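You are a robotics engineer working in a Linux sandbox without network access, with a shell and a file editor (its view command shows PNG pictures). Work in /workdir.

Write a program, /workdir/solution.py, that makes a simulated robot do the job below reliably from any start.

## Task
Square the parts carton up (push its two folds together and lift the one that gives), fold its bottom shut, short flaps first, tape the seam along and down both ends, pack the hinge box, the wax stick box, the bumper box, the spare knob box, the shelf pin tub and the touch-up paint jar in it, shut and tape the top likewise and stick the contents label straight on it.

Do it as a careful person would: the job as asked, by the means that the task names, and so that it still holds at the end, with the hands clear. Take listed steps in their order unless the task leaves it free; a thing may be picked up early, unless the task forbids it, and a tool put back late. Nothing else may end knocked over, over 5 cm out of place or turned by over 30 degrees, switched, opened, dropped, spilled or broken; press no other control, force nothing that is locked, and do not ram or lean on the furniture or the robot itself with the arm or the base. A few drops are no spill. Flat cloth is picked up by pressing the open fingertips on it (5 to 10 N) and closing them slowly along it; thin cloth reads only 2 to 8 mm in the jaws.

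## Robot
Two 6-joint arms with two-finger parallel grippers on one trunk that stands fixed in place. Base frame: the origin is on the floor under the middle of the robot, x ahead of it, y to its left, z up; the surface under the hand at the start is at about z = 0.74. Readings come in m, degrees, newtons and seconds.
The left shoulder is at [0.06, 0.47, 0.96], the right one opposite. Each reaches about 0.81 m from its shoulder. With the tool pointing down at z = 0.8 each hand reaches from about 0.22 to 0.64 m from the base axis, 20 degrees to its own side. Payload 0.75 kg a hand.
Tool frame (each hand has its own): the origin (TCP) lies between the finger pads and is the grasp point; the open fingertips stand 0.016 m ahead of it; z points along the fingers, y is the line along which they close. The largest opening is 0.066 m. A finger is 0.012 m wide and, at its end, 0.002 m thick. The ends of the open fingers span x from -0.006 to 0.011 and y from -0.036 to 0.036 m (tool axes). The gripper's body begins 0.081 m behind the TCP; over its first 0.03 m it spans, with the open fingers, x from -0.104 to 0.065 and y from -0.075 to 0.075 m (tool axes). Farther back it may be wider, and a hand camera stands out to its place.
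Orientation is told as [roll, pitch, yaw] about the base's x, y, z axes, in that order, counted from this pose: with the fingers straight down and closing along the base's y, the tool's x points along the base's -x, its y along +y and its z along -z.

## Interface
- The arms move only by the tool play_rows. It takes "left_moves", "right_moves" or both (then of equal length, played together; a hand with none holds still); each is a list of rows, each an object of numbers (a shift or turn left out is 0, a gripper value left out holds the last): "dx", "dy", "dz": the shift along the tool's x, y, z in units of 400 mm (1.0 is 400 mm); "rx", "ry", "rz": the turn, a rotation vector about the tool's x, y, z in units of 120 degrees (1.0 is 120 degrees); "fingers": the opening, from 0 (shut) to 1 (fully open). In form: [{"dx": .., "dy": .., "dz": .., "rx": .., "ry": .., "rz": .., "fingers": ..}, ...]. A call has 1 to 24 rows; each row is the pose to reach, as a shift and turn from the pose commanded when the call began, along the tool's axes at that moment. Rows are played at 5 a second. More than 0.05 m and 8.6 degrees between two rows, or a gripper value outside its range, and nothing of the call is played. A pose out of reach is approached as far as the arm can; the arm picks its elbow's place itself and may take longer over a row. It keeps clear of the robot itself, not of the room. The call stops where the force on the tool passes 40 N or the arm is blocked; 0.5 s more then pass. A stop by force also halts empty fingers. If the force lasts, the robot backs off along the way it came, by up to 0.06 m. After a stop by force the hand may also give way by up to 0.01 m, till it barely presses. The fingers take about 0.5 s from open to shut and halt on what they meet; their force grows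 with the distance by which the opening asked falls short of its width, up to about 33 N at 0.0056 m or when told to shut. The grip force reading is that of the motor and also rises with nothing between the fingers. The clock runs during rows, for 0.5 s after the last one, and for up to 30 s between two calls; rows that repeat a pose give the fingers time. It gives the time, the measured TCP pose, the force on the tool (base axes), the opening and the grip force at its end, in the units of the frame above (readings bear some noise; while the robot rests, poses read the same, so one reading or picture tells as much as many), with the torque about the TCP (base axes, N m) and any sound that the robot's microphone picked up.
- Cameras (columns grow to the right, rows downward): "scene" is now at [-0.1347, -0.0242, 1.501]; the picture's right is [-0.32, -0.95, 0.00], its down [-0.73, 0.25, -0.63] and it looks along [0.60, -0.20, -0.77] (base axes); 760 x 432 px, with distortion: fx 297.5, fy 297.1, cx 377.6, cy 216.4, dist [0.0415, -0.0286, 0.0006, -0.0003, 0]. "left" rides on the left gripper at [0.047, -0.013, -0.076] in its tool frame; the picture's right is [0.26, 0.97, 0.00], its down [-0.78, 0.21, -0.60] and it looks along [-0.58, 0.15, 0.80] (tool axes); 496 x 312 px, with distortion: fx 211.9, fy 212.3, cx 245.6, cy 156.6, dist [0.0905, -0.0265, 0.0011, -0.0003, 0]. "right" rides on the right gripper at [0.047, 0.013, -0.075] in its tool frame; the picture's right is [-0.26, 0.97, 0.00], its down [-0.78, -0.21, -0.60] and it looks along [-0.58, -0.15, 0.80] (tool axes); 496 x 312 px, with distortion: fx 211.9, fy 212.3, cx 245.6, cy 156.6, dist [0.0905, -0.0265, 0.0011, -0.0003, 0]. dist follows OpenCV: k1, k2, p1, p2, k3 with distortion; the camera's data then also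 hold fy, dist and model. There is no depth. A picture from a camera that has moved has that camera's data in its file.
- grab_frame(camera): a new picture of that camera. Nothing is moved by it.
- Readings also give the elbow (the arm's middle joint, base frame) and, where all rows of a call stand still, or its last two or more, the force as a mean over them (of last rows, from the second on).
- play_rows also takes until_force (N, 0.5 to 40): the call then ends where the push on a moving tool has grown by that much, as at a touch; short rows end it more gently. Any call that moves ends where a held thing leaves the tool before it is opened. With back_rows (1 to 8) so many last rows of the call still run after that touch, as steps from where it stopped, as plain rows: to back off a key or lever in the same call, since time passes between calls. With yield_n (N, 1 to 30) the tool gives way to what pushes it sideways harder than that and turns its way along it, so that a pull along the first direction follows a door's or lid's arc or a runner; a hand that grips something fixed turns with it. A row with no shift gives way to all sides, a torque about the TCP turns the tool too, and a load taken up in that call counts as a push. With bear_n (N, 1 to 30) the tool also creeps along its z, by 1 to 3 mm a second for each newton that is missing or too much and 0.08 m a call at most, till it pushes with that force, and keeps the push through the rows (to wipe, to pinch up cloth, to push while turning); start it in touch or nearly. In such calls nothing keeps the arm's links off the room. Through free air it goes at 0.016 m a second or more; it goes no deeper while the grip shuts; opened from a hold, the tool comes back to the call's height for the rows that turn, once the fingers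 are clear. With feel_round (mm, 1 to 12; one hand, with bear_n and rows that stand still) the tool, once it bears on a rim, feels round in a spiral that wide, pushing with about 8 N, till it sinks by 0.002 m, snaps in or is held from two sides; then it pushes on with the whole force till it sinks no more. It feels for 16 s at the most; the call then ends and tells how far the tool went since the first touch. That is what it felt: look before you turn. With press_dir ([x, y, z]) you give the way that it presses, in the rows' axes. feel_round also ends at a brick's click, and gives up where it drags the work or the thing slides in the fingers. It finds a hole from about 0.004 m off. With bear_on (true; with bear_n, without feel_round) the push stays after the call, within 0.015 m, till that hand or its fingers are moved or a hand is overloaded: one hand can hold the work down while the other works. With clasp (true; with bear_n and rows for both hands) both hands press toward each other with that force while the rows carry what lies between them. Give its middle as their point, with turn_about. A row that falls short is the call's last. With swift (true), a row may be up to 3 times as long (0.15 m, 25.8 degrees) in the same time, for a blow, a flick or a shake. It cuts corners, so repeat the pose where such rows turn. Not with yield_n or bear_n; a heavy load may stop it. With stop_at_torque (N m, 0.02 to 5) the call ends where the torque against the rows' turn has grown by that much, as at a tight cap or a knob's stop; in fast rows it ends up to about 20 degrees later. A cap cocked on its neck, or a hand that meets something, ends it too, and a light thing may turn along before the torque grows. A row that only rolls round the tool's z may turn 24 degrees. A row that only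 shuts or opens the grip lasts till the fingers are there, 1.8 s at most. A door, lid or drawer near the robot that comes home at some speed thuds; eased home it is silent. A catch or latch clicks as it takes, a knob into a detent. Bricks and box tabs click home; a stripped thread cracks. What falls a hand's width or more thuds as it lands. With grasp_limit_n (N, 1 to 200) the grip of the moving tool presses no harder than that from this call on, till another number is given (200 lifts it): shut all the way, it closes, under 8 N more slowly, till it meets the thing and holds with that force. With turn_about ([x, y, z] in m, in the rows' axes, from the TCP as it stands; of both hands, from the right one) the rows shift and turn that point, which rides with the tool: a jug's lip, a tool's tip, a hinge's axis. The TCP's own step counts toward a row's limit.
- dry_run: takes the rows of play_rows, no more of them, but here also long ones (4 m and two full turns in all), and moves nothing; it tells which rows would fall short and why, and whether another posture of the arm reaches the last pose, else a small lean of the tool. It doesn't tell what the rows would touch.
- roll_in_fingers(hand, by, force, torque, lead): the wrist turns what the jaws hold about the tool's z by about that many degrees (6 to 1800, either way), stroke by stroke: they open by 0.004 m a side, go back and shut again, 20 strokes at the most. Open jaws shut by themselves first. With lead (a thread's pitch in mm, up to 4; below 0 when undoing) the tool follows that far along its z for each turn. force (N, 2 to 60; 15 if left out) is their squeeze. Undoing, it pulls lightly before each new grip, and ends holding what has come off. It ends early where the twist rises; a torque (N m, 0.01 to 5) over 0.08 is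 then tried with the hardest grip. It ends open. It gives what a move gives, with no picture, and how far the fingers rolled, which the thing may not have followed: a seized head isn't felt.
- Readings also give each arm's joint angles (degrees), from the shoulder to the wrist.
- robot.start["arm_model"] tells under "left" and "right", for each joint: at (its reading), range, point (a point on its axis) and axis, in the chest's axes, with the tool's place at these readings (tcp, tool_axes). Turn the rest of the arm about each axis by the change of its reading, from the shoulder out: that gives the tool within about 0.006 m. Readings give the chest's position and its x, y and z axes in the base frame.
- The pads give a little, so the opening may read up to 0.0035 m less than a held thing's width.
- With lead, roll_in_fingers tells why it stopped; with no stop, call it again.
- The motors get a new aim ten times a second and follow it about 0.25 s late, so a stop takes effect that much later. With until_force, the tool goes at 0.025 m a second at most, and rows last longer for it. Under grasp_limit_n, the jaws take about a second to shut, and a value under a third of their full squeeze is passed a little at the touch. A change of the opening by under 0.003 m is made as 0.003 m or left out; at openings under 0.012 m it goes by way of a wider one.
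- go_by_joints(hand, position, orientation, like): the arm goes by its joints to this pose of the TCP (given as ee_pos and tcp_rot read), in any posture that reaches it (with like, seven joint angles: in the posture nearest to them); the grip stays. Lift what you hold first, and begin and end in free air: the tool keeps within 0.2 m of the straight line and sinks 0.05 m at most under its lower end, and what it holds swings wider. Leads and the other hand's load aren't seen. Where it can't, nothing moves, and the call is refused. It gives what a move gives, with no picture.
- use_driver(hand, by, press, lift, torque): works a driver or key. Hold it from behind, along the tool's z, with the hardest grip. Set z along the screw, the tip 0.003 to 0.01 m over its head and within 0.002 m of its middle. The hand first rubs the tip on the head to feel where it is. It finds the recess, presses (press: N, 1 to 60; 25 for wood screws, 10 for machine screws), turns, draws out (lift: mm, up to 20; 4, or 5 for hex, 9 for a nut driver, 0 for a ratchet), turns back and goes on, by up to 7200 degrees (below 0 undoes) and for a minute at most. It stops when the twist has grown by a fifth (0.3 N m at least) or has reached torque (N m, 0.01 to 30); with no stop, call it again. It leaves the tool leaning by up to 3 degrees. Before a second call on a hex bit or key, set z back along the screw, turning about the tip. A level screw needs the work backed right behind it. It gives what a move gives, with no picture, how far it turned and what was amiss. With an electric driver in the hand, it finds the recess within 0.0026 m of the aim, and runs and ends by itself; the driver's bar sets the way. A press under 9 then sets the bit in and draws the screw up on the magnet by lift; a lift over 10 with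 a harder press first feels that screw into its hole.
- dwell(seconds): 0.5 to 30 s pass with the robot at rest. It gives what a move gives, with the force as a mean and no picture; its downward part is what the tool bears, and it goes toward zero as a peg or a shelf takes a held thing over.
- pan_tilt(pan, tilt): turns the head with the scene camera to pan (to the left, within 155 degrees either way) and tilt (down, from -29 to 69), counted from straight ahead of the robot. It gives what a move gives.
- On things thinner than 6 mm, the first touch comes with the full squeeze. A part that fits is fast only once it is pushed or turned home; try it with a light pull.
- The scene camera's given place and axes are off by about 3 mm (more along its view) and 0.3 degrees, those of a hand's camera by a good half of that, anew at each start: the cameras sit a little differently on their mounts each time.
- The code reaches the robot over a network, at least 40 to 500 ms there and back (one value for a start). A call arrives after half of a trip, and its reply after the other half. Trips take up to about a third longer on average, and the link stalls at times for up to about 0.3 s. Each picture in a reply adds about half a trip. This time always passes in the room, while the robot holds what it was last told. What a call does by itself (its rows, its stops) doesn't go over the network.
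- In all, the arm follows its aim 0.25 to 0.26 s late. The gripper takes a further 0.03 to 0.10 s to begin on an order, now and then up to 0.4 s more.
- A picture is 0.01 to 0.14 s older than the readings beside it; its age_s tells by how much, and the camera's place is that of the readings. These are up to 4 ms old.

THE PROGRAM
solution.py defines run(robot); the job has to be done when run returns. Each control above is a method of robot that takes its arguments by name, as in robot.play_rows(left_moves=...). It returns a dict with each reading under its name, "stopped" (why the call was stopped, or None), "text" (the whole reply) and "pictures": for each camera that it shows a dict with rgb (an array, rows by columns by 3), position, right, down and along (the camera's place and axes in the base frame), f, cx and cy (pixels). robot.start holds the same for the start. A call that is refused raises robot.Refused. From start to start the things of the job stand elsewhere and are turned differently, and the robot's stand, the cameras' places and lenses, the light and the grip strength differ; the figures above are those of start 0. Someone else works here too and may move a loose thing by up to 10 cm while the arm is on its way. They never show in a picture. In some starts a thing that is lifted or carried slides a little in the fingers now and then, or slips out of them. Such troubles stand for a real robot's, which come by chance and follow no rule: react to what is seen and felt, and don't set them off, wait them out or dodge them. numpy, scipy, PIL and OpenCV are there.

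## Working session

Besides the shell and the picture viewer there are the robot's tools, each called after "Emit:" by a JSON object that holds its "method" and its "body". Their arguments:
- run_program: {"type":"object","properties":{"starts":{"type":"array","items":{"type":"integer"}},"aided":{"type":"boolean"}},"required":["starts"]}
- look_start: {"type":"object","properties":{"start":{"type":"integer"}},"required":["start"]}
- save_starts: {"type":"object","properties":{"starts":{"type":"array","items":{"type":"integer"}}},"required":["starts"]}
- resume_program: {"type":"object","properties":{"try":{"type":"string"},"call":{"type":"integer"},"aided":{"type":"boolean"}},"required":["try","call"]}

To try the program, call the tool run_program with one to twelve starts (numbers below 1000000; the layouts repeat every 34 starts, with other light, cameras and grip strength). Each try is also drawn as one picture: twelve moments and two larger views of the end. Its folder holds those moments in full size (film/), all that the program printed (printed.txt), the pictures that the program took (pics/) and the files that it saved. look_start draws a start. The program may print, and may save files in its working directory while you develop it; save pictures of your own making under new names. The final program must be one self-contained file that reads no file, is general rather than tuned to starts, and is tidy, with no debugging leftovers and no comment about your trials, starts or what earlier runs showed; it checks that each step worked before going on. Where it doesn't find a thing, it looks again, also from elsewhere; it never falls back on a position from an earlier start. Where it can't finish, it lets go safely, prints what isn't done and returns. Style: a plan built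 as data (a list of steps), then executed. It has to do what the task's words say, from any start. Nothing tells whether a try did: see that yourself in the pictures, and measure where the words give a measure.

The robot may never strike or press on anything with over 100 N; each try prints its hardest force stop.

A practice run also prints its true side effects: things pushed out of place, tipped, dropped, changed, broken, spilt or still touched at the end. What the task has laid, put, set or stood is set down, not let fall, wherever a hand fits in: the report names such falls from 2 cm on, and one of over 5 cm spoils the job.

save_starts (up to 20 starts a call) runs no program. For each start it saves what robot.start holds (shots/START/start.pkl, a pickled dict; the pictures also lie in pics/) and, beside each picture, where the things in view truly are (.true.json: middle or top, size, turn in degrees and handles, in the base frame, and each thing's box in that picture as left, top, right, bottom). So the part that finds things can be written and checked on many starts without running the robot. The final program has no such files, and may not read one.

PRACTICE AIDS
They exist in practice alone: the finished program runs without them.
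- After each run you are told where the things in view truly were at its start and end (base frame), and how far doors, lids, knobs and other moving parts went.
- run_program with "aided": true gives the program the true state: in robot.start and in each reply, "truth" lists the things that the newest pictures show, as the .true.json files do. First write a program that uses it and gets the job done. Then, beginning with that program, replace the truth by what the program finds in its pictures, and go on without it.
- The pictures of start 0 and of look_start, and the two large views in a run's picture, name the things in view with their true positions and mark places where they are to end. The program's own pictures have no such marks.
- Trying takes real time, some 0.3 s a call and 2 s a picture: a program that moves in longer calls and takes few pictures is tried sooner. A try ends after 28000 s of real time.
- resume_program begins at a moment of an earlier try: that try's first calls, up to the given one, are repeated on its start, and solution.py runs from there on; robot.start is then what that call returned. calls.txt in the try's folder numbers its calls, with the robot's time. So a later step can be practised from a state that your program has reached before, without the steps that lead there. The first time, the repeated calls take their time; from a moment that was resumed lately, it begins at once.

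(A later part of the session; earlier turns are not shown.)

```bash
cd /workdir && cat src/finding.py src/vision.py
```

```text
# ---------------------------------------------------------------- finding the things

def fit_item(item, views, reaches=(0.012, 0.006, 0.003), blocks=()):
    """The item moved to where the pictures show it, and how well it fits there."""
    def moved(x):
        return Item(item.name, vec(x[0], x[1], item.foot[2]), x[2], item.size)

    x, share = fit_shape(lambda x: moved(x).points(), lambda view, points: [(item.tint, outline(view, points))],
                         [*item.foot[:2], item.yaw], vec(0.02, 0.02, 0.01 if item.round else 30), views, reaches, lambda x: blocks)
    return moved(x), share


def filling(item, view):
    """How much of the item's outline the picture fills with its colours."""
    inner = in_and_around(view, item.points())[0].reshape(-1, 2)
    inner = inner[view.shows(inner, 1)]
    if len(inner) < 20:
        return 0.0
    own, grey = (view.sample(view.tint(tint), inner) for tint in (item.tint, "grey"))
    return own.mean() if item.round else min(1.0, own.mean() / 0.3) * np.maximum(own, grey).mean()


def likeness(item, view):
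    """How well the picture agrees with the item standing there, from 0 to about 1. All have a white label on top."""
    around = view.sample(view.tint(item.tint), in_and_around(view, item.points())[1]).mean()
    label, rim = (view.sample(view.light, view.project(ring(item.foot + item.size[2] * Z, r))) for r in (0.007, 0.0175))
    top = np.clip(0.3 + 3 * np.sort(label)[-5], 0, 1)
    if not item.round:
        return (filling(item, view) - around) * (0.5 + 0.5 * top)
    top *= np.clip(0.5 + (4 if item.name == TUB else -4) * (rim.mean() - 0.05), 0, 1)
    return (filling(item, view) - 0.6 * around) * (0.2 + 0.8 * top)


def find_item(name, view, low, high, blocks):
    """The likeliest place of an item between two corners of the bench, clear of the blocks, and how sure that is."""
    sample = Item(name, np.zeros(3), 0)
    xs, ys = grid(low, high, 0.003)
    own, white = (view.top_view(view.tint(tint), xs, ys, TABLE + sample.size[2]) for tint in (sample.tint, "white"))
    label, rim, around = (ring(0, size[0] / 2) if sample.round else border(size)
                          for size in (0.35 * sample.size[:2], sample.size[:2] - 0.006, sample.size[:2] + 0.018))
    yaws = range(0, 1 if sample.round else 180, 12)
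    scores = np.array([contrast(own, 0.003, rim, around, yaw) + 0.5 * contrast(white, 0.003, label, around if name == TUB else rim, yaw)
                       for yaw in yaws])

    def is_free(item):
        return distances(item.blocks()[0][0][None], stacked(blocks))[0] > 0.012 and view.sees(item.points(), blocks).mean() > 0.2

    options = [(0.0, sample)]
    guesses = [Item(name, vec(xs[i], ys[j], TABLE), yaws[scores[:, i, j].argmax()]) for i, j in peaks(scores.max(0), 40, 5)]
    for guess in sorted(filter(is_free, guesses), key=lambda guess: -likeness(guess, view))[:5]:
        for step in (0.006, 0.004):
            guess = max((Item(name, guess.foot + vec(dx, dy, 0), guess.yaw + turn) for turn in (0, -6, 6)[:len(yaws)]
                         for dx in (0, -step, step) for dy in (0, -step, step)), key=lambda item: likeness(item, view))
        if likeness(guess, view) > max(0.2, 0.8 * options[-1][0]):
            fitted, share = fit_item(guess, [view], blocks=blocks)
            if is_free(fitted):
                options = sorted(options + [(share * likeness(fitted, view), fitted)], key=lambda option: option[0])
    return options[-1][::-1]


def level_shape(points):
    """The function that places points by x, y and yaw."""
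    return lambda x: vec(x[0], x[1], 0) + points @ about_z(np.radians(x[2])).T


LEVEL_SPREAD = vec(0.02, 0.02, 10)


def find_label(view, low, high, level=LABEL_LEVEL, yaw=0.0):
    xs, ys = grid(low, high, 0.003)
    x, score = match(view.top_view(view.tint("white"), xs, ys, level), xs, ys, border(LABEL - 0.01), border(LABEL + 0.016),
                     yaw + np.arange(-44, 45, 4))
    return Feeder(x, x[2]), score


def fit_label(feeder, views, level=LABEL_LEVEL):
    sheet = level_shape(border(LABEL, 1) + level * Z)
    x, share = fit_shape(sheet, lambda view, points: [("white", outline(view, points))], [*feeder.middle[:2], feeder.yaw],
                         LEVEL_SPREAD, views, (0.008, 0.004, 0.002))
    return Feeder(x, x[2]), share


def find_gun(view, low, high):
    xs, ys = grid(low, high, 0.003)
    plus = np.vstack([ring(HUB, 0.025), border((0.11, 0.006), 5) + 0.005 * X])
    minus = np.vstack([ring(HUB, 0.048), border((0.15, 0.075), 5)])
    x, score = match(view.top_view(view.tint("red"), xs, ys, GUN_LEVEL + 0.02), xs, ys, plus, minus, range(-60, 61, 4))
    return Gun(x, x[2]), score


def gun_edges(view, points):
    return [("red", outline(view, points[:18]) + outline(view, points[18:], 18))]


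def fit_gun(gun, views):
    x, share = fit_shape(level_shape(GUN_RED + GUN_LEVEL * Z), gun_edges, [*gun.handle[:2], gun.yaw], LEVEL_SPREAD, views,
                         (0.012, 0.006, 0.003))
    return Gun(x, x[2]), share


def fit_grip(points, edges, grip, pose, views, reaches):
    """A grip as the pictures show it: the thing may have slid and pivoted between the fingers of a hand at this pose."""
    def changed(x):
        return grip[0] + vec(x[0], 0, x[1]), rot(Y, x[2]) @ grip[1]

    def shape(x):
        p, axes = changed(x)
        return pose[0] + (points - p) @ axes @ pose[1].T

    fits = []
    for pivot in (0, -12, 12, -26, 26):
        fits.append(fit_shape(shape, edges, [0, 0, pivot], vec(0.01, 0.01, 15), views, reaches))
        if fits[-1][1] > 0.8:
            break
    x, share = max(fits, key=lambda fit: fit[1])
    return changed(x), share


def pivot_between(a, b):
    return float(np.linalg.norm(turn_of(a[1] @ b[1].T)))


def find_flat(view, low, high):
    xs, ys = grid(low, high, 0.002)
    light = view.top_view(view.light, xs, ys, TABLE + 0.011)
    dark = np.clip((cv2.GaussianBlur(light, (0, 0), 4) - light) / 0.1, -0.3, 1) * view.top_view(view.tint("wood"), xs, ys, TABLE + 0.011)
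    lines = np.vstack([np.linspace(a, b, 30) for a, b in FLAT_LINES.reshape(-1, 2, 3)])
    beside = np.vstack([lines + 0.011 * heading(a) for a in (45, 135, 225, 315)])
    x, score = match(cv2.GaussianBlur(dark, (0, 0), 1), xs, ys, lines, beside, np.arange(-135, -44, 1.5))
    return Flat(x, x[2]), score


def fit_flat(flat, views):
    pairs = [(k, k + 1) for k in range(0, len(FLAT_LINES), 2)]
    x, share = fit_shape(level_shape(FLAT_LINES), lambda view, points: [("line", pairs)], [*flat.middle[:2], flat.yaw],
                         LEVEL_SPREAD, views, (0.008, 0.004, 0.002))
    return Flat(x, x[2]), share


def fit_carton(carton, views, reaches=(0.016, 0.008, 0.004)):
    def moved(x):
        return Carton(x, x[2], carton.stance, x[3:5], x[5])

    spread = vec(0.02, 0.02, 10, 6, 10, 1 if carton.stance == UPRIGHT else 10)
    x, share = fit_shape(lambda x: moved(x).points(), lambda view, points: [("any", carton.edges())],
                         [*carton.centre[:2], carton.yaw, *carton.flaps, carton.shear], spread, views, reaches, lambda x: moved(x).blocks())
    return moved(x), share


def find_carton(carton, view):
    """The carton at the place near its last one where the picture has most of its edges."""
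    slopes = np.dstack([cv2.Sobel(cv2.GaussianBlur(view.light, (0, 0), 1.5), -1, *way) for way in ((1, 0), (0, 1))])
    xs, ys = grid((-0.13, -0.13), (0.135, 0.135), 0.006)
    shifts, guesses = np.array([vec(x, y, 0) for x in xs for y in ys]), []
    for turn in range(-24, 25, 4):
        guess = Carton(carton.centre, carton.yaw + turn, carton.stance, carton.flaps, carton.shear)
        weights, _, normals = edge_points(view, guess.points(), guess.edges(), guess.blocks(), 7)
        if len(weights):
            across = (view.sample(slopes, view.project(shifts[:, None] + weights @ guess.points())) * normals).sum(2)
            score = np.tanh(np.abs(across) / 0.35).mean(1).reshape(len(xs), len(ys))
            guesses += [(score[i, j], xs[i], ys[j], guess.yaw) for i, j in peaks(score, 3, 5)]
    fits = [fit_carton(Carton(carton.centre + vec(x, y, 0), yaw, carton.stance, carton.flaps, carton.shear), [view], (0.01, 0.006, 0.004))
            for _, x, y, yaw in sorted(guesses)[-6:]]
    return max(fits + [(carton, 0.0)], key=lambda fit: fit[1])


def tape_contrast(view, K, along, up):
    """How much more orange the carton is in its middle than at its sides; not a number where that is hidden."""
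    points = np.array([K.at(along, across, up) for across in np.linspace(-0.07, 0.07, 29)])
    orange = view.sample(view.red - view.blue, view.project(points))
    return float(np.median(orange[11:18]) - np.median(np.r_[orange[:5], orange[-5:]])) if view.sees(points[11:18]).all() else np.nan


class Clutter:
    """A map of the bench: how far each place is from anything that lies there, and how far to the left its front is bare."""

    def __init__(self, views, mark):
        self.xs, self.ys = grid((0.15, -0.35), (0.75, 0.85), 0.003)
        x, y = np.meshgrid(self.xs, self.ys, indexing="ij")
        points, bare = np.stack([x, y, np.full_like(x, TABLE + 0.003)], -1), np.zeros(x.shape, bool)
        taken = x < mark[0] - 0.19
        for view in views:
            seen = view.sees(points.reshape(-1, 3)).reshape(x.shape)
            odd = np.max([view.tint(name) for name in ("blue", "green", "yellow", "red", "grey")] + [view.tint("orange") - 0.25], 0)
            odd = view.sample(odd, view.project(points)) > 0.3
            odd &= y > mark[1] + 0.25
            taken, bare = taken | seen & odd, bare | seen & ~odd
        self.free = ndimage.distance_transform_edt(bare & ~taken) * 0.003
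        front = (taken & (np.abs(x - mark[0] + 0.08) < 0.06) & (y > mark[1] + 0.48)).sum(0) > 5
        self.bare_to = self.ys[front].min(initial=self.ys[-1])

    def room(self, points):
        at = (np.asarray(points)[:, :2] - [self.xs[0], self.ys[0]]) / 0.003
        return float(ndimage.map_coordinates(self.free, at.T, order=1).min())


# ---------------------------------------------------------------- fitting shapes to pictures

# A tint is the least of some sums of a pixel's redness, blueness and lightness, counted from those of the bench, and one.
TINTS = {"blue": [(0, 2.0, 0, -0.4)], "green": [(-1.7, 0, 0, 0), (-1.7, -1.7, 0, 0)], "yellow": [(0, -1.8, 0, 0), (-2.7, -1.8, 0, 0)],
         "orange": [(3.3, 0, 0, -0.1)], "red": [(1.1, 1.1, 0, -0.15), (2.0, 0, 0, -0.3)], "grey": [(0, 4.5, 0, 0), (0, -4.5, 0, 3.0)],
         "dark": [(0, 4.5, -0.9, -0.3), (0, -4.5, 0, 3.0)],
         "white": [(0, 4.5, 0, 0), (0, -4.5, 0, 3.0), (0, 0, 1.0, 0.7)], "wood": [(4, 0, 0, 1.3), (-4, 0, 0, 1.4), (0, 4, 0, 1.6), (0, -6, 0, 1.4)]}


class Sight(View):
    """A view that knows its colours and where the arms stand in its way."""

    def __init__(self, view, balls):
        self.__dict__.update(view.__dict__)
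        self.balls, self.maps = balls, {}
        logs = np.log(cv2.GaussianBlur(self.rgb.astype(np.float32), (0, 0), 0.6) + 8)
        red, blue, light = logs[..., 0] - logs[..., 1], logs[..., 2] - logs[..., 1], logs.mean(2)
        wood = (np.abs(red - 0.24) < 0.16) & (np.abs(blue + 0.42) < 0.18) & (light > 4.4)
        usual = (0.215, -0.39, 4.95)
        self.red, self.blue, self.light = (m - (np.median(m[wood]) if wood.mean() > 0.05 else u) for m, u in zip((red, blue, light), usual))

    def tint(self, name):
        """How much each pixel has of a colour, from 0 to 1."""
        if name not in self.maps:
            sums = [a * self.red + b * self.blue + c * self.light + d for a, b, c, d in TINTS[name]]
            self.maps[name] = np.clip(np.min(sums, 0), 0, 1).astype(np.float32)
        return self.maps[name]

    def sees(self, points, blocks=()):
        """Which points lie in the picture, with neither an arm nor one of the blocks before them."""
        rays = points - self.p
        far = np.linalg.norm(rays, axis=1)
        rays = rays / far[:, None]
        centres, radii = self.balls[0] - self.p, self.balls[1] + 0.003
        along = rays @ centres.T
        hidden = ((centres ** 2).sum(1) - along ** 2 < radii ** 2) & (along > 0) & (along < far[:, None])
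        seen = self.shows(self.project(points), 3) & ~hidden[:, np.linalg.norm(centres, axis=1) > radii + 0.004].any(1)
        for centre, R, half in blocks:
            ends = (np.stack([-half, half])[:, None] - (self.p - centre) @ R) / (rays @ R + 1e-12)
            enter, leave = ends.min(0).max(1), ends.max(0).min(1)
            seen &= ~((enter < leave) & (enter > 0) & (enter < far - 0.012))
        return seen


def corners(b):
    return b[0] + (np.array([(x, y, z) for x in (-1, 1) for y in (-1, 1) for z in (-1, 1)]) * b[2]) @ b[1].T


def ring(centre, radius, axes=np.eye(3)):
    return centre + radius * np.array([heading(a) for a in range(0, 360, 20)]) @ axes.T


def outline(view, points, first=0):
    """The edges round a convex part, as pairs of indices counted from first."""
    hull = first + cv2.convexHull(view.project(points).astype(np.float32), returnPoints=False)[:, 0]
    return list(zip(hull, np.roll(hull, -1)))


def edge_points(view, points, edges, blocks=(), spacing=4.0):
    """Visible places along the edges: their weights on the points, their pixels and the edges' normals there."""
    pixels, rows, directions = view.project(points), [], []
    for a, b in edges:
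        n = int(np.clip(np.linalg.norm(pixels[a] - pixels[b]) / spacing, 1, 24))
        weights = np.zeros((n, len(points)))
        weights[:, b] = (np.arange(n) + 0.5) / n
        weights[:, a] = 1 - weights[:, b]
        rows.append(weights)
        directions += [points[b] - points[a]] * n
    weights = np.vstack(rows)
    seen = view.sees(weights @ points, blocks)
    places = weights[seen] @ points
    at = view.project(places)
    along = view.project(places + 0.01 * np.array(directions)[seen]) - at
    return weights[seen], at, along[:, ::-1] * [1, -1] / (np.linalg.norm(along, axis=1)[:, None] + 1e-9)


def edge_strength(view, tint, at, normals, offsets):
    """How much like an edge the picture is at offsets (half a pixel apart) along the normals.

    For a tint that is its fall toward the outside, for "line" a dark line, for "any" a step or line in the brightness."""
    wide = np.r_[offsets[0] - np.arange(4, 0, -1) / 2, offsets, offsets[-1] + np.arange(1, 5) / 2]
    across = at[:, None] + wide[:, None] * normals[:, None]
    image, along = view.tint(tint) if tint in TINTS else view.light, normals[:, None, ::-1] * [1, -1]
    profile = np.mean([view.sample(image, across + k * along) for k in ((-1, 0, 1) if tint in TINTS else (-2, -1, 0, 1, 2))], 0)
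    step = profile[:, 2:-6] - profile[:, 6:-2]
    if tint in TINTS:
        return np.maximum(step, 0)
    line = (profile[:, :-8] + profile[:, 8:]) / 2 - profile[:, 4:-4]
    return 4 * np.tanh((np.hypot(step, line) if tint == "any" else 1.5 * np.maximum(line, 0)) / 0.6)


def fit_shape(shape, edges, x, spread, views, reaches, blocks=lambda x: ()):
    """Parameters near x for which the points shape(x) fit the pictures, and the share of their edges that is found there.

    edges(view, points) gives pairs of a tint and its edges; reaches are the ever shorter distances searched, in metres."""
    x, first = np.array(x, float), np.array(x, float)

    def misfit(x, found):
        points = shape(x)
        return np.concatenate([((view.project(weights @ points) - at) * normals).sum(1) for view, weights, at, normals in found] + [np.zeros(0)])

    for reach in reaches:
        points, found, looked = shape(x), [], 0
        for view in views:
            span = np.ceil(2 * max(1.5, reach * view.f[0] / np.linalg.norm(points.mean(0) - view.p))) / 2
            offsets = np.arange(-span, span + 0.1, 0.5)
            for tint, pairs in edges(view, points):
                weights, at, normals = edge_points(view, points, pairs, blocks(x))
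                looked += len(at)
                if len(at):
                    strength = edge_strength(view, tint, at, normals, offsets)
                    best = (strength * np.exp(-0.7 * (offsets / span) ** 2)).argmax(1)
                    near = strength ** 4 * (np.abs(offsets - offsets[best, None]) < 1.6)
                    good = strength[np.arange(len(at)), best] > 0.17
                    shift = (near @ offsets) / (near.sum(1) + 1e-12)
                    found.append((view, weights[good], (at + shift[:, None] * normals)[good], normals[good]))
        for _ in range(4):
            off = misfit(x, found)
            slopes = np.column_stack([(misfit(x + 0.02 * step, found) - off) / 0.02 for step in np.diag(spread)])
            weighted = slopes.T / (1 + (off / max(0.7, span / 4)) ** 2)
            x -= spread * np.linalg.solve(weighted @ slopes + np.eye(len(x)), weighted @ off + (x - first) / spread)
    return x, float((np.abs(misfit(x, found)) < 1.3).sum() / max(looked, 12))


def in_and_around(view, points):
    """Pixels within the outline of the points, and in a band round it."""
    hull = cv2.convexHull(view.project(points).astype(np.float32))[:, 0]
    middle, rim = hull.mean(0), np.vstack([hull + k * (np.roll(hull, 1, 0) - hull) for k in (0, 0.33, 0.67)])
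    return [middle + np.array(k)[:, None, None] * (rim - middle) for k in ((0.3, 0.55, 0.7, 0.82), (1.3, 1.5))]


def contrast(top, step, plus, minus, yaw):
    """For each place in a top view: how much higher that is at the points plus than at the points minus, turned by yaw."""
    points = np.vstack([plus, minus])
    weights = np.r_[np.full(len(plus), 1 / len(plus)), np.full(len(minus), -1 / len(minus))]
    half = int(np.linalg.norm(points[:, :2], axis=1).max() / step) + 2
    template = np.zeros((2 * half + 1,) * 2, np.float32)
    np.add.at(template, tuple(np.round((points @ rot(Z, yaw).T)[:, :2] / step).astype(int).T + half), weights)
    return cv2.filter2D(top, -1, template, borderType=cv2.BORDER_CONSTANT)


def match(top, xs, ys, plus, minus, yaws):
    """Place and yaw at which a top view has the most contrast, and that contrast."""
    scores = np.array([contrast(top, xs[1] - xs[0], plus, minus, yaw) for yaw in yaws])
    k, i, j = np.unravel_index(scores.argmax(), scores.shape)
    return vec(xs[i], ys[j], yaws[k]), float(scores.max())


def grid(low, high, step):
    return np.arange(low[0], high[0], step), np.arange(low[1], high[1], step)


def border(size, count=16):
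    """Points round a level rectangle."""
    ends = corners(block(np.zeros(3), (*size, 0)))[[0, 2, 6, 4]]
    return np.vstack([np.linspace(a, b, count, endpoint=False) for a, b in zip(ends, np.roll(ends, 1, 0))])


def peaks(image, count, apart):
    """Indices of the highest places of an image."""
    rows, columns = np.nonzero((image == ndimage.maximum_filter(image, apart)) & (image > 0.08))
    return sorted(zip(rows, columns), key=lambda at: -image[at])[:count]
```

```bash
cd /workdir && cat src/dev.py src/dev2.py src/calib.py && cat mock.py lint.py ed.sh && cat /tmp/w/j.py /tmp/w/cv.py
```

```text
import builtins, pickle, os, json, glob, time, warnings
warnings.simplefilter('ignore')
np.set_printoptions(precision=4, suppress=True, linewidth=170)
_log = open('log.txt', 'w')
def print(*a, **k): builtins.print(*a, **k, file=_log, flush=True)
TRUTH = {}
_call = Rig.call
def _dev_call(self, name, **kw):
    self.n = getattr(self, 'n', 0) + 1
    try: r = _call(self, name, **kw)
    except self.robot.Refused as e:
        print('   >> REFUSED', self.n, name, str(e)[:200], np.round(kw.get('like', [])), np.degrees(self.arm[kw.get('hand', 'left')].angles).round()); raise
    self.fresh = {t['name'].replace('parts carton ', ''): t for t in r.get('truth', []) or []}
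    TRUTH.update(self.fresh)
    if 'left_ee_pos' in r:
        odd = [l for l in r["text"].split("\n") if not l.startswith(("time_s", "left_", "right_", "chest", "head", "left joints", "right joints", "truth", "stops so far"))]
        if odd: print("   >>", self.n, [o[:150] for o in odd])
    return r
Rig.call = _dev_call
def carton(g, tag=''):
    T = g.fresh; s = f'#{g.n} {tag} '
    if 'parts carton' in T: t = T['parts carton']; s += f"C{t['centre']} y{t['yaw']:.0f} t{t['tilt']} "
    for n, t in sorted(T.items(), key=lambda a: a[0].split()[1:]):
        if 'now' in t and (abs(t['now']) > 2.5 or 'wall' in n) and not (n == 'back wall' and 'left wall' in T): s += ''.join(w[0] for w in n.split()[:2]) + f"={t['now']:.0f} "
    print(s)
def show(g, h, tag=''):
    a = g.arm[h]
    print(f"#{g.n} {tag} {h[0]} p{a.pose[0].round(3)} e{((a.pose[0] - a.target[0]) * 1000).round(0)} dq{np.degrees(a.q - a.goal).round(1)} F{a.force.round(0)} o{a.opening}")
def start_id(robot):
    return int(os.getcwd().split('start')[-1].split('_')[0]) if 'start' in os.getcwd() else int(os.environ.get('START', 0))
def flat_frame():
    """A = middle of left fold on the table, u = along walls to the right fold, a = toward the top flaps"""
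    f = TRUTH['front bottom flap']; u = -unit(f['axis']); a = unit(np.cross(Z, u))
    m = np.array(f['pivot']) + 0.051 * a; m[2] = TABLE
    return m - 0.12 * u, u, a
def watch(g, n=8, dt=0.5):
    for k in range(n): g.call('dwell', seconds=dt); carton(g, f"t={g.reply['time_s']:.1f}")
def keepview(g, cam, name):
    v = g.look(cam); pickle.dump(v.__dict__, open(f'view_{name}.pkl', 'wb')); return v
def box_truth(g, say=True):
    """centre, u (left->right wall), a (bottom->top), m (front->back wall) from whatever is in view"""
    T = g.fresh; th = np.radians(next((T[n]['now'] if n != 'back wall' else 180 - T[n]['now'] for n in ('left wall', 'right wall', 'back wall') if n in T), 90))
    e = 0.1725 * vec(np.cos(th), 0, np.sin(th)); P, Q = [], []
    mid = {'front': -e / 2, 'back': e / 2, 'left': vec(-0.1225, 0, 0), 'right': vec(0.1225, 0, 0)}
    for n, t in T.items():
        w = n.split()
        if n == 'parts carton': P.append(mid['front']); Q.append(t['centre'])
        elif w[-1] == 'wall': P.append(mid[w[0]]); Q.append(t['centre'])
        elif w[-1] == 'flap': P.append(mid[w[0]] + vec(0, (0.051 if w[0] in ('front', 'back') else 0.047) * (1 if w[1] == 'top' else -1), 0)); Q.append(t['pivot'])
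    if len(P) < 3 and say: return
    P, Q = np.array(P), np.array(Q); r, res = Rotation.align_vectors(Q - Q.mean(0), P - P.mean(0)); R = r.as_matrix()
    c = Q.mean(0) - R @ P.mean(0)
    if say: print(f'   box c{c.round(3)} u{R[:,0].round(2)} a{R[:,1].round(2)} th{np.degrees(th):.0f} n{len(P)} res{res*1000:.1f}')
    return c, R[:, 0], R[:, 1], R[:, 2], np.degrees(th)
_follow = Rig.follow
def _dev_follow(self, paths, *a, **k):
    n = len(next(iter(paths.values()))); gap = 1
    for i in range(n):
        B = [self.balls(h, paths[h][i] if h in paths else None) for h in HANDS]; gap = min(gap, gap_between(*B))
        B = [self.balls(h, paths[h][i] if h in paths else None, as_read=True) for h in HANDS]
        gap = min(gap, gap_between(*B) + .008, *[gap_to(b, stacked(ROBOT_BLOCKS[:1])) + .004 for b in B])
    m = min(joint_margin(q) for p in paths.values() for q in p)
    if gap < 0.012 or m < 4:
        s = f'   !! call {self.n + 1} gap {gap * 1000:.0f} margin {m:.0f}'; print(s)
        if self.reply['time_s'] < 0: builtins.print(s)
    return _follow(self, paths, *a, **k)
Rig.follow = _dev_follow
def true_grip(g, grip):
    """tool pose in the gun frame, from truth"""
    t = g.fresh.get('red tape gun')
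    if not t: return grip
    p, T = g.pose(R); G = T @ grip[1].T; d = G.T @ (np.array(t['centre']) - t['handles'][0])
    G = G @ rot(Y, -np.degrees(np.arctan2(d[2], d[0])))
    o = (np.array(t['handles'][0]) + t['centre'] - G @ vec(.0934, .017, 0)) / 2
    new = G.T @ (p - o), G.T @ T; new[0][1] = 0
    print('   true  ', new[0].round(4), turn_of(new[1] @ GUN_GRIP[1].T).round(1)); return new
def gun_true(g, K, grip):
    """roller (along, across, up) in the carton frame and lean, from truth"""
    t = g.fresh.get('red tape gun')
    if not t: return 'no truth'
    p, T = g.pose(R); G = T @ grip[1].T; d = unit(np.array(t['centre']) - t['handles'][0]); d0 = G @ unit(vec(.0934, .017, 0))
    G = Rotation.align_vectors([d], [d0])[0].as_matrix() @ G
    r = np.array(t['centre']) + G @ (ROLLER - [.0934, .017, 0]) - K.at(0, 0)
    return f"r({r @ K.along * 1000:.0f},{r @ K.across * 1000:.0f},{r[2] * 1000:.0f}) lean {np.degrees(np.arctan2(G[:, 0] @ K.along, -G[2, 0])):.0f} e{((p - g.target(R)[0]) @ np.column_stack([K.along, K.across, Z]) * 1000).round(0)} F{(g.arm[R].force @ np.column_stack([K.along, K.across, Z])).round(0)} o{g.arm[R].opening}"
def top_picture(g, K, name='top.png'):
    v = g.look('scene'); xs = np.arange(-.16, .16, .0005); cs = np.arange(-.1, .1, .0005)
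    P = K.at(0, 0) + xs[None, :, None] * K.along + cs[::-1, None, None] * K.across + .002 * Z
    im = v.sample(v.rgb, v.project(P)).copy(); cv2.imwrite(name, im[..., ::-1])
_picture = Rig.picture
def _dev_picture(self, camera):
    v = _picture(self, camera)
    if self.reply['time_s'] >= 0:
        os.makedirs('views', exist_ok=True)
        B = [arm_balls(h, a.q, a.opening) for h, a in self.arm.items()]
        pickle.dump(dict(view=v.__dict__, balls=[np.concatenate(p) for p in zip(*B)], truth=dict(self.fresh), pose={h: a.pose for h, a in self.arm.items()}, camera=camera), open(f'views/{self.n:04d}{camera[0]}.pkl', 'wb'))
    return v
Rig.picture = _dev_picture
def check(g, name, thing, *scores):
    T = g.fresh; e = ''
    if isinstance(thing, Item) and name in T: t = T[name]; e = f"{((thing.foot - t['centre'])[:2] * 1000).round()} {0 if thing.round else wrap(thing.yaw - t['yaw'], 180):.0f}" + (f" TILT {t['tilt']}" if t['tilt'] > 5 else '')
    elif name == 'label' and 'contents label' in T: t = T['contents label']; e = f"{((thing.middle - t['centre'])[:2] * 1000).round()} {thing.yaw - t['yaw'] - 90:.0f}"
    elif name == 'tape gun' and 'red tape gun' in T: t = T['red tape gun']; e = f"{((thing.handle - t['handles'][0])[:2] * 1000).round()} {thing.yaw - t['yaw']:.0f}"
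    elif name == 'flat carton':
        e = f'at {thing.middle[:2].round(3)} {thing.yaw:.1f}'
        if 'left wall' in T: e += f" err {((thing.at(-.12) - T['left wall']['centre'])[:2] * 1000).round()}"
    elif name == 'carton':
        e = f'at {thing.centre[:2].round(3)} {thing.yaw:.1f} sh {thing.shear:.0f} fl {np.round(thing.flaps)}'
        try:
            c, u, a, m, th = box_truth(g, False); sh = (90 - th) * np.sign(np.cross(thing.up, u) @ m)
            e += f" err {((thing.centre - c) * 1000).round()} {thing.yaw - azimuth(u):.1f} sh {thing.shear - sh:.1f} true" + ''.join(f" {T[n]['now']:.0f}" for n in sorted(T, key=lambda n: (n.split()[0] in ('front', 'back'), n)) if n.endswith(('top' if thing.stance == UPRIGHT else 'bottom') + ' flap'))
        except Exception: pass
    print(f'#{g.n} see {name} {e}', np.round(scores, 2))
SKIP = ('robot', 'arm', 'reply', 'rng', 'fresh', 'placed_for')
def keep(g, tag=''):
    if g.reply['time_s'] < 0: return
    st = dict(job={k: v for k, v in g.__dict__.items() if k not in SKIP}, arms={h: {k: v for k, v in a.__dict__.items() if k in ('sent', 'goal', 'trim', 'load', 'push', 'point', 'offset')} for h, a in g.arm.items()},
              reply={k: v for k, v in g.reply.items() if k != 'pictures'}, truth=dict(TRUTH), placed_for=getattr(g.placed_for, '__name__', None))
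    dump(st, f"/workdir/cache/k{start_id(None)}_{g.reply['time_s']:.1f}.pkl"); print('KEEP', tag, 'time', g.reply['time_s'], 'n', g.n)
    open('/workdir/cache/index.txt', 'a').write(f"{os.path.basename(os.getcwd())} start {start_id(None)} time {g.reply['time_s']:.1f} n {g.n} {tag}\n")
class _P(pickle.Pickler):
    def reducer_override(s, o):
        if type(o).__name__ in ('Item', 'Feeder', 'Gun', 'Flat', 'Carton', 'Clutter', 'Tube') and not isinstance(o, type): return dict, ({'__class': type(o).__name__, **o.__dict__},)
        return NotImplemented
def dump(o, f): _P(open(f, 'wb')).dump(o)
def revive(o):
    if isinstance(o, dict):
        d = {k: revive(v) for k, v in o.items()}
        if '__class' in d: c = globals()[d.pop('__class')]; x = c.__new__(c); x.__dict__.update(d); return x
        return d
    return type(o)(revive(v) for v in o) if type(o) in (list, tuple) else o
def job(robot):
    g = Job(robot); g.n = 0; g.fresh = {t['name'].replace('parts carton ', ''): t for t in robot.start.get('truth', [])}; TRUTH.update(g.fresh)
    t = getattr(robot, '__dict__', {}).get('kept_time', robot.start['time_s'])
    if t > 0:
        fs = sorted((round(abs(float(f.split('_')[-1][:-4]) - t) * 2), -os.path.getmtime(f), f) for f in glob.glob(f"/workdir/cache/k{start_id(None)}_*.pkl"))
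        assert fs and fs[0][0] <= 1, ('no kept state', t)
        st = revive(pickle.load(open(fs[0][2], 'rb'))); g.__dict__.update(st['job']); TRUTH.update({**st['truth'], **g.fresh}); MOUNT.update(g.fit['mount'])
        for h, a in g.arm.items(): a.__dict__.update(st['arms'][h])
        g.placed_for = getattr(g, st.get('placed_for') or 'x', None)
    if hasattr(g, 'clutter') and not hasattr(g.clutter, 'bare_to'): g.clutter.bare_to = g.mark[1] + .517
    if robot.start['time_s'] < 0:
        globals().update(find_flat=lambda *a: (g.flat, 1), fit_flat=lambda f, v: (f, 1), fit_carton=lambda c, *a, **k: (c, 1), find_gun=lambda *a: (g.gun, 1), fit_gun=lambda f, v: (f, 1),
                         find_label=lambda *a: (g.feeder, 1), fit_label=lambda f, v: (f, 1), find_item=lambda n, *a, **k: (g.items[n], 1), tape_contrast=lambda *a: 1, show=lambda *a: 0, box_truth=lambda *a: 0, fit_grip=lambda p, e, grip, *a: (grip, 1), carton=lambda *a: 0)
        _grip = Rig.grip; Sealer.lag = lambda *a: 0
        def fake(self, hand, opening, rows=4, **o):
            _grip(self, hand, opening, rows); w = opening * .066 if opening else (min([(np.linalg.norm(i.foot - self.pose(hand)[0]), i.size[1]) for i in self.items.values()] + [(.07, .022 if hand == R else .001)])[1]); self.robot.r[hand + '_opening'] = self.arm[hand].opening = w; return w
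        Rig.grip = fake
    return g
def hush(g):
    g.call('pan_tilt', pan=150, tilt=-29); g.call('grab_frame', camera='scene'); g.head = None
def step(g, f, *a, tries=3):
    for k in range(tries):
        try: print(f'== {f.__name__} {a} t={g.reply["time_s"]:.0f}'); return f(*a)
        except Trouble as e:
            print('TROUBLE', repr(e))
            if k == tries - 1: raise
            g.rest(); g.note_items(g.scene(10), [n for n in g.items if n not in g.packed])
def label_true(g, K):
    t = g.fresh.get('contents label')
    if not t: print(g.n, 'label unseen'); return
    c = np.array(t['centre']) - K.at(0, 0)
    print(f"#{g.n} label u{c@K.along*1000:.0f} a{c@K.across*1000:.0f} z{c[2]*1000:.0f} yaw{wrap(t['yaw']+90-K.yaw):.0f} tilt{t['tilt']}", ((np.array(t['foot_top_z']) - K.at(0, 0)[2]) * 1000).round())
def in_carton(g, name):
    t = g.fresh.get(name); K = g.carton
    if not t: print('   unseen', name); return
    c = np.array(t['centre']) - K.at(0, 0); b = BERTHS[name]
    print(f"   IN {name} du{(c@K.along-b.last)*1000:.0f} da{(c@K.across-b.across)*1000:.0f} yaw{wrap(t['yaw']-K.yaw,180):.0f} tilt{t['tilt']}", ((np.array(t['foot_top_z']) - TABLE) * 1000).round())
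def true_item_grip(g, item, grip):
    t = g.fresh.get(item.name)
    if not t: return
    p, T = g.pose(L); G = T @ grip[1].T
    print('   true   ', ((G.T @ (p - t['centre']) + item.size[2] / 2 * Z - grip[0]) * 1000).round(), 'tilt', t['tilt'], 'planned', np.degrees(np.arccos(G[2, 2])).round())
def devrun(robot, last=99, first=None):
    g = job(robot); t0 = time.time()
    try:
        for number, s in list(enumerate(PLAN))[getattr(g, 'done', 0) if first is None else first:last]:
            print(f'== {number} {s.what} t={g.reply["time_s"]:.0f} real {time.time() - t0:.0f}')
            if not g.carry_out(s): print('FAILED', number); builtins.print('FAILED', s.what); break
            g.done = number + 1; keep(g, f'{number} {s.what}')
        g.attempt(Job.rest)
        if g.carton is not None: g.scene(); top_picture(g, g.carton)
    finally: hush(g)
    return g


REST = {"left": (vec(0.30, 0.46, 1.05), DOWN), "right": (vec(0.26, -0.66, 1.10), DOWN)}
CALIBRATION_POSES = {
    "left": [((0.51, 0.0, 0.95), (-40, 50, 80)), ((0.28, -0.09, 0.95), (-50, 60, 90)), ((0.32, 0.09, 0.95), (-180, 70, -90)),
             ((0.29, -0.12, 0.95), (-10, 20, 110)), ((0.36, -0.05, 0.98), (-130, 20, -110)),
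             ((0.33, -0.03, 0.97), (-80, 40, -110)), ((0.28, -0.11, 0.96), (-100, 70, -110))],
    "right": [((0.27, -0.59, 0.96), (130, 70, 40)), ((0.49, -0.56, 0.96), (90, 40, 30)), ((0.28, -0.26, 0.96), (170, 80, 110)),
              ((0.29, -0.57, 1.03), (60, 40, 110)), ((0.29, -0.44, 1.0), (-50, 40, -100)),
              ((0.51, -0.16, 0.96), (-20, 90, 60)), ((0.46, -0.28, 0.97), (110, 40, -120))]}
"""kinematic dry check of solution.py: python3 mock.py [start [kept time]]"""
import sys,pickle,json,os,runpy,copy,glob
exec(open('/workdir/src/core.py').read())
class Mock:
    class Refused(Exception): pass
    def __init__(s,n,t=None):
        s.start=pickle.load(open(f'/workdir/shots/{n%34%20}/start.pkl','rb')); s.pics=s.start['pictures']
        s.start['truth']=[]; s.kept_time=float(t or 0); st=None
        if t: st=pickle.load(open(f'/workdir/cache/k{n}_{t}.pkl','rb')); s.start.update(st['reply']); s.start['truth']=[]
        s.start['time_s']=-1.0
        s.r=dict(s.start); s.r['text']='time_s'; s.r['stopped']=None; A={h:Arm(h,s.r) for h in HANDS}; s.P={h:st['arms'][h]['sent'] if st else A[h].reading for h in A}; s.Q={h:A[h].angles for h in A}; s.n=0
    def put(s,h):
        q=np.degrees(s.Q[h])*JOINT_SIGN[h]
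        s.r[h+'_ee_pos']=s.P[h][0];s.r[h+'_tcp_rot']=Rotation.from_matrix(s.P[h][1]@DOWN.T).as_euler('xyz',degrees=True);s.r[h+'_joint angles']=np.insert(q,2,0)
    def play_rows(s,**k):
        s.n+=1
        for h in HANDS:
            p0,R0=s.P[h]
            for row in k.get(h+'_moves',[]):
                p=p0+R0@vec(*[row.get(a,0) for a in('dx','dy','dz')])*.4;R=R0@turned(vec(*[row.get(a,0) for a in('rx','ry','rz')])*120)
                q=ik(h,p,R,s.Q[h])
                if (q<JOINT_RANGE[:,0]).any() or (q>JOINT_RANGE[:,1]).any() or np.abs(q-s.Q[h]).max()>0.6: print('MOCK: bad row call',s.n,h,p,np.degrees(q).round())
                s.P[h]=p,R;s.Q[h]=q
            s.put(h)
        return dict(s.r)
    def go_by_joints(s,hand,position,orientation,like):
        s.n+=1; s.Q[hand]=np.radians(np.delete(like,2))*JOINT_SIGN[hand]; s.P[hand]=vec(*position),Rotation.from_euler('xyz',orientation,degrees=True).as_matrix()@DOWN; s.put(hand); return dict(s.r)
    def __getattr__(s,n):
        def f(**k): s.n+=1; return dict(s.r)
        return f
os.makedirs('/tmp/mock',exist_ok=True);os.chdir('/tmp/mock');n=int(sys.argv[1]) if len(sys.argv)>1 else 0;os.environ['START']=str(n)
runpy.run_path('/workdir/solution.py')['run'](Mock(n,sys.argv[2] if len(sys.argv)>2 else None));print('mock ok');os.system('grep -v see log.txt|tail -${T:-25}|cut -c1-170')
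"""undefined globals / self attributes / unused things in the dev solution"""
import ast,re,sys,builtins,symtable
files=re.search(r"\((.*?)\):",open('/workdir/solution.py').readline()).group(1).replace("'",'').split(',')
src=''.join(open(f'/workdir/src/{f}.py').read()+'\n' for f in files)+''.join(open('/workdir/solution.py').readlines()[1:])
top=symtable.symtable(src,'all','exec'); known={s.get_name() for s in top.get_symbols() if s.is_assigned() or s.is_imported() or s.is_namespace()}|set(dir(builtins))
def walk(t):
    for s in t.get_symbols():
        if s.is_global() and s.is_referenced() and s.get_name() not in known: print('undefined',s.get_name(),'in',t.get_name())
    for c in t.get_children(): walk(c)
walk(top)
tree=ast.parse(src); attrs=set()
for n in ast.walk(tree):
    if isinstance(n,ast.FunctionDef): attrs.add(n.name)
    if isinstance(n,ast.Attribute) and isinstance(n.ctx,ast.Store): attrs.add(n.attr)
for n in ast.walk(tree):
    if isinstance(n,ast.Attribute) and isinstance(n.value,ast.Name) and n.value.id in('self','g') and n.attr not in attrs and n.attr!='__dict__': print('no attribute',n.attr,src.split('\n')[n.lineno-1].strip()[:80])
if len(sys.argv)>1:
    for n in ast.walk(tree):
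        if isinstance(n,(ast.FunctionDef,ast.ClassDef)) and len(re.findall(r'\b'+n.name+r'\b',src))<2: print('unused',n.name)
print('lint done')
#!/bin/bash
cd /workdir; (echo "exec(open('/workdir/tools.py').read().split('class Plot')[0].split('for _f')[0]); exec('def sub'+open('/workdir/tools.py').read().split('def sub')[1].split('#END')[0])"; cat) | python3 -
"""offline job from a kept state: exec, then g=load(start,time)"""
import os,sys
src=open('/workdir/mock.py').read().split("os.makedirs('/tmp/mock'")[0]; exec(src)
os.makedirs('/tmp/mock',exist_ok=True);os.chdir('/tmp/mock')
exec(open('/workdir/hdr.py').read()); import builtins; dprint=print; print=builtins.print
def load(n,t):
    os.environ['START']=str(n); return job(Mock(n,str(t)))
def kept(run,n,step):
    return load(n,[l for l in open('/workdir/cache/index.txt') if l.startswith(f'{run}_start{n} ') and l.split()[7]==str(step)][-1].split()[4])
exec(open('/tmp/w/j.py').read())
from PIL import Image
def draw(im,v,P,edges,c=(255,0,255),k=1):
    for a,b in edges:
        px=v.project(np.linspace(P[a],P[b],8))
        if (px>-500).all(): cv2.polylines(im,[(((px+.5)*k-.5)*16).astype(np.int32)],False,c,1,cv2.LINE_AA,4)
class G: pass
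def getview(f):
    d=pickle.load(open(f,'rb')); v=View.__new__(View); v.__dict__.update(d['view']); s=Sight(v,d['balls']); s.truth=d['truth']; s.pose=d['pose']; s.camera=d['camera']; return s
def truecarton(v):
    g=G(); g.fresh=T=v.truth; c,u,a,m,th=box_truth(g,False)
    stance=LYING if abs(a[2])<.5 else ON_FLAPS if c[2]>.84 else UPRIGHT; end='top' if stance==UPRIGHT else 'bottom'
    fl=[np.mean([T[n]['now'] for n in (f'{s} {end} flap' for s in ss) if n in T] or [84]) for ss in (('left','right'),('front','back'))]
    K=Carton(c,azimuth(u),stance,fl); return Carton(c,azimuth(u),stance,fl,(90-th)*np.sign(np.cross(K.up,u)@m))
def crop(v,P,k=4,pad=15):
    px=v.project(P); lo=np.maximum(px.min(0)-pad,0).astype(int); hi=(px.max(0)+pad).astype(int)
    return cv2.resize(v.rgb,None,fx=k,fy=k,interpolation=cv2.INTER_CUBIC),(slice(lo[1]*k,hi[1]*k),slice(lo[0]*k,hi[0]*k))
def dots(im,v,K,k,c):
    w,at,n=edge_points(v,K.points(),K.edges(),K.blocks())
    for p in at: cv2.circle(im,tuple((((p+.5)*k-.5)*16).astype(int).tolist()),16,c,-1,cv2.LINE_AA,4)
def sheet(ims,f='/tmp/a.png',cols=3):
    h=max(i.shape[0] for i in ims); w=max(i.shape[1] for i in ims); o=np.zeros((h*((len(ims)+cols-1)//cols),w*min(cols,len(ims)),3),np.uint8)
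    for n,i in enumerate(ims): o[n//cols*h:n//cols*h+i.shape[0],n%cols*w:n%cols*w+i.shape[1]]=i
    Image.fromarray(o).save(f)
```

```bash
cd /workdir && cat src/cam.py && ls runs | tail -30 && ls runs/085_start0 runs/085_start0/views | head -80
```

```text
# ---------------------------------------------------------------- cameras

class View:
    """A picture with its camera model."""

    def __init__(self, picture):
        self.rgb = np.ascontiguousarray(picture["rgb"])
        self.height, self.width = self.rgb.shape[:2]
        self.p = np.array(picture["position"], float)
        u, _, vt = np.linalg.svd(np.column_stack([picture["right"], picture["down"], picture["along"]]))
        self.R = u @ vt
        self.f = vec(picture["f"], picture.get("fy", picture["f"]))
        self.centre = vec(picture["cx"], picture["cy"])
        self.dist = np.array(picture.get("dist", np.zeros(5)), float)

    def carry(self, old, new):
        """Move the camera with its hand from one tool pose to another."""
        R = new[1] @ old[1].T
        self.p, self.R = new[0] + R @ (self.p - old[0]), R @ self.R

    def adjusted(self, fix):
        """The camera pose after a small shift (mm) and turn (degrees) on its mount."""
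        return self.p + self.R @ fix[:3] / 1000, self.R @ turned(fix[3:])

    def _distort(self, x, y):
        k1, k2, p1, p2, k3 = self.dist
        r = np.minimum(x * x + y * y, 2.6)
        g = 1 + r * (k1 + r * (k2 + r * k3))
        return np.stack([x * g + 2 * p1 * x * y + p2 * (r + 2 * x * x),
                         y * g + p1 * (r + 2 * y * y) + 2 * p2 * x * y], -1)

    def project(self, points):
        c = (np.asarray(points, float) - self.p) @ self.R
        depth = np.maximum(c[..., 2], 1e-3)
        x, y = np.clip(c[..., 0] / depth, -4, 4), np.clip(c[..., 1] / depth, -4, 4)
        return np.where(c[..., 2:] > 0.01, self._distort(x, y) * self.f + self.centre, -1000.0)

    def local_rays(self, pixels):
        wanted = (np.asarray(pixels, float) - self.centre) / self.f
        n = wanted.copy()
        for _ in range(10):
            n = n + wanted - self._distort(n[..., 0], n[..., 1])
        return np.concatenate([n, np.ones_like(n[..., :1])], -1)

    def rays(self, pixels):
        return self.local_rays(pixels) @ self.R.T

    def on_plane(self, pixels, z):
        d = self.rays(pixels)
        return self.p + d * ((z - self.p[2]) / d[..., 2:])

    def shows(self, pixels, margin=2):
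        return np.all((pixels > margin) & (pixels < vec(self.width, self.height) - 1 - margin), -1)

    def sample(self, image, pixels):
        shape = pixels.shape[:-1]
        grid = np.clip(pixels, -10, 3000).astype(np.float32).reshape(shape[0], -1, 2)
        return cv2.remap(image, grid[..., 0], grid[..., 1], cv2.INTER_LINEAR).reshape(shape + image.shape[2:])

    def top_view(self, image, xs, ys, z=TABLE):
        """The image laid on a level plane; rows follow xs, columns ys."""
        x, y = np.meshgrid(xs, ys, indexing="ij")
        return self.sample(image, self.project(np.stack([x, y, np.full_like(x, z)], -1)))


# ---------------------------------------------------------------- calibration on the taped rectangle

MARK = vec(0.328, 0.438)


def blueness(view):
    rgb = view.rgb.astype(np.float32) + 6
    return cv2.GaussianBlur(np.log(rgb[..., 2] / rgb[..., 0]), (0, 0), 0.6)


def find_mark(view):
    """Middle of the blue rectangle on the bench, from a picture that shows most of it."""
    xs, ys = np.arange(0.0, 0.95, 0.003), np.arange(-0.9, 0.25, 0.003)
    top = view.top_view(blueness(view), xs, ys)
    half = np.round(MARK / 0.006).astype(int)
    template = np.zeros(2 * half + 1, np.float32)
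    template[[0, -1], :] = template[:, [0, -1]] = 1
    ridges = [np.clip(np.minimum(top - np.roll(top, 6, axis), top - np.roll(top, -6, axis)), 0, 0.8) for axis in (0, 1)]
    score = cv2.filter2D(np.maximum(*ridges), -1, template / template.sum())
    i, j = np.unravel_index(score.argmax(), score.shape)
    if score[i, j] < 0.15:
        raise Trouble("the marked work place is not in view")
    return vec(xs[i], ys[j])


def tape_sightings(view, mark, reach):
    """Rays to the middle line of the rectangle's tape, each with the outward normal of its side.

    The near side lies by the bench's edge, where a wide search would find the lines on the floor."""
    across = np.arange(-reach - 0.014, reach + 0.014, 0.0005)
    blue, bright = blueness(view), view.rgb.astype(np.float32).sum(2)
    rays, normals = [], []
    for normal, along in [(X, Y), (Y, X), (-Y, X)] + [(-X, Y)] * (reach < 0.02):
        middle = np.r_[mark, TABLE] + normal * np.r_[MARK / 2, 0]
        points = middle + np.linspace(-0.46, 0.46, 26)[:, None] * along * np.r_[MARK, 0]
        pixels = view.project(points[:, None] + across[:, None] * normal)
        for point, b, light, seen in zip(points, view.sample(blue, pixels), view.sample(bright, pixels), view.shows(pixels)):
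            if seen.sum() < 44:
                continue
            peak = np.argmax(np.where(seen & (light > 150), b, -9))
            base = np.percentile(b[seen], 25)
            level = (b[peak] + base) / 2
            low = high = peak
            while low > 0 and b[low] > level:
                low -= 1
            while high < len(b) - 1 and b[high] > level:
                high += 1
            if b[peak] - base < 0.7 or low < 6 or high > len(b) - 7 or not seen[[low - 6, high + 6]].all():
                continue
            if max(b[low - 6], b[high + 6]) > base + 0.4:
                continue
            start = across[low] + 0.0005 * (level - b[low]) / (b[low + 1] - b[low])
            end = across[high] - 0.0005 * (level - b[high]) / (b[high - 1] - b[high])
            if 0.008 < end - start < 0.018:
                rays.append(view.local_rays(view.project(point + normal * (start + end) / 2)))
                normals.append(normal[:2])
    return np.reshape(rays, (-1, 3)), np.reshape(normals, (-1, 2))


def tape_misfit(view, mark, rays, normals):
    """Distances in pixels between the sightings and the rectangle."""
    d = rays @ view.R.T
    t = (TABLE - view.p[2]) / d[:, 2]
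    off = ((view.p[:2] + d[:, :2] * t[:, None] - mark) * normals).sum(1) - np.abs(normals) @ MARK / 2
    return off / t * view.f[0] / np.hypot(1, (d[:, :2] * normals).sum(1) / d[:, 2])


def fit_calibration(shots, mark):
    """The errors of the joints, mounts and cameras, and the rectangle's middle, that explain the shots (camera, view, joints).

    Each camera has 17 numbers: its shift (mm) and turn, its arm's joint offsets and the shift (mm) and tilt of the arm's mount."""
    cameras = HANDS + ("scene",)
    arm_spread = [1.0, 1.0, 3.5, 0.15, 0.15, 0.15, 1.0, 0.4, 0.5, 3.0, 2.0, 3.0, 5.0, 3.0, 2.0, 0.3, 0.3]
    spread = np.r_[arm_spread, arm_spread, 1.5, 1.5, 5.0, 0.3, 0.3, 0.3, 30, 30]
    given = [(view.p, view.R) for _, view, _ in shots]

    def errors(x):
        part = {camera: x[17 * k:][:17] for k, camera in enumerate(cameras)}
        return {"camera": {camera: part[camera][:6] for camera in cameras},
                "offset": {hand: np.radians(part[hand][6:12]) for hand in HANDS},
                "mount": {hand: (NOMINAL[hand][0] + part[hand][12:15] / 1000, turned(np.r_[part[hand][15:], 0])) for hand in HANDS},
                "mark": mark + x[-2:] / 1000}

    def placed_views(fit):
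        for (camera, view, q), pose in zip(shots, given):
            view.p, view.R = pose
            if camera in HANDS:
                view.carry(fk(camera, q, NOMINAL), fk(camera, q + fit["offset"][camera], fit["mount"]))
            view.p, view.R = view.adjusted(fit["camera"][camera])
            yield view

    def misfit(x, seen):
        fit = errors(x)
        return np.concatenate([tape_misfit(view, fit["mark"], *sightings) for view, sightings in zip(placed_views(fit), seen)]
                              + [0.4 * x / spread])

    def loss(z):
        """Sightings may be wrong; the errors keep to their spread."""
        k = 1 / (1 + z)
        return np.where(np.arange(len(z)) < len(z) - len(spread), [np.log1p(z), k, -k * k], [z, 0 * z + 1, 0 * z])

    x = np.zeros(len(spread))
    for reach, scale in ((0.06, 6.0), (0.03, 2.0), (0.012, 0.6), (0.008, 0.4)):
        seen = [tape_sightings(view, errors(x)["mark"], reach) for view in placed_views(errors(x))]
        x = least_squares(misfit, x, args=(seen,), loss=loss, f_scale=scale, x_scale=spread, max_nfev=25).x
    good = np.split(np.abs(misfit(x, seen)[:-len(x)]) < 0.6, np.cumsum([len(rays) for rays, _ in seen])[:-1])
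    for (_, view, _), pose in zip(shots, given):
        view.p, view.R = pose
    return errors(x), {camera: sum(g.sum() > 12 for g, shot in zip(good, shots) if shot[0] == camera) for camera in cameras}
075_start5
076_start5
077_start5
078_start5
079_start5
080_start5
081_start5
082_start1
082_start2
082_start3
082_start5
083_start5
084_start1
084_start12
084_start18
084_start2
084_start3
084_start6
085_start0
085_start10
085_start11
085_start13
085_start14
085_start15
085_start16
085_start4
085_start5
085_start7
085_start8
085_start9
runs/085_start0:
calls.txt
film
film.png
log.txt
pics
printed.txt
solution.py
top.png
views

runs/085_start0/views:
0004s.pkl
0007s.pkl
0010s.pkl
0013l.pkl
0016l.pkl
0019l.pkl
0022l.pkl
0026l.pkl
0029l.pkl
0032l.pkl
0037r.pkl
0040r.pkl
0043r.pkl
0046r.pkl
0050r.pkl
0053r.pkl
0056r.pkl
0061s.pkl
0064s.pkl
0067s.pkl
0070s.pkl
0073s.pkl
0077l.pkl
0093s.pkl
0098l.pkl
0113s.pkl
0116l.pkl
0124s.pkl
0128l.pkl
0141s.pkl
0146l.pkl
0161s.pkl
0165l.pkl
0181s.pkl
0189l.pkl
0206s.pkl
0209s.pkl
0210s.pkl
0212s.pkl
0215s.pkl
0216s.pkl
0218s.pkl
0221s.pkl
0222s.pkl
0228s.pkl
0242s.pkl
0245s.pkl
0248s.pkl
0251s.pkl
0254s.pkl
0257s.pkl
0260s.pkl
0263s.pkl
0266s.pkl
0269s.pkl
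0272s.pkl
0275s.pkl
0278s.pkl
0281s.pkl
0284s.pkl
0287s.pkl
0290s.pkl
0293s.pkl
0294s.pkl
```

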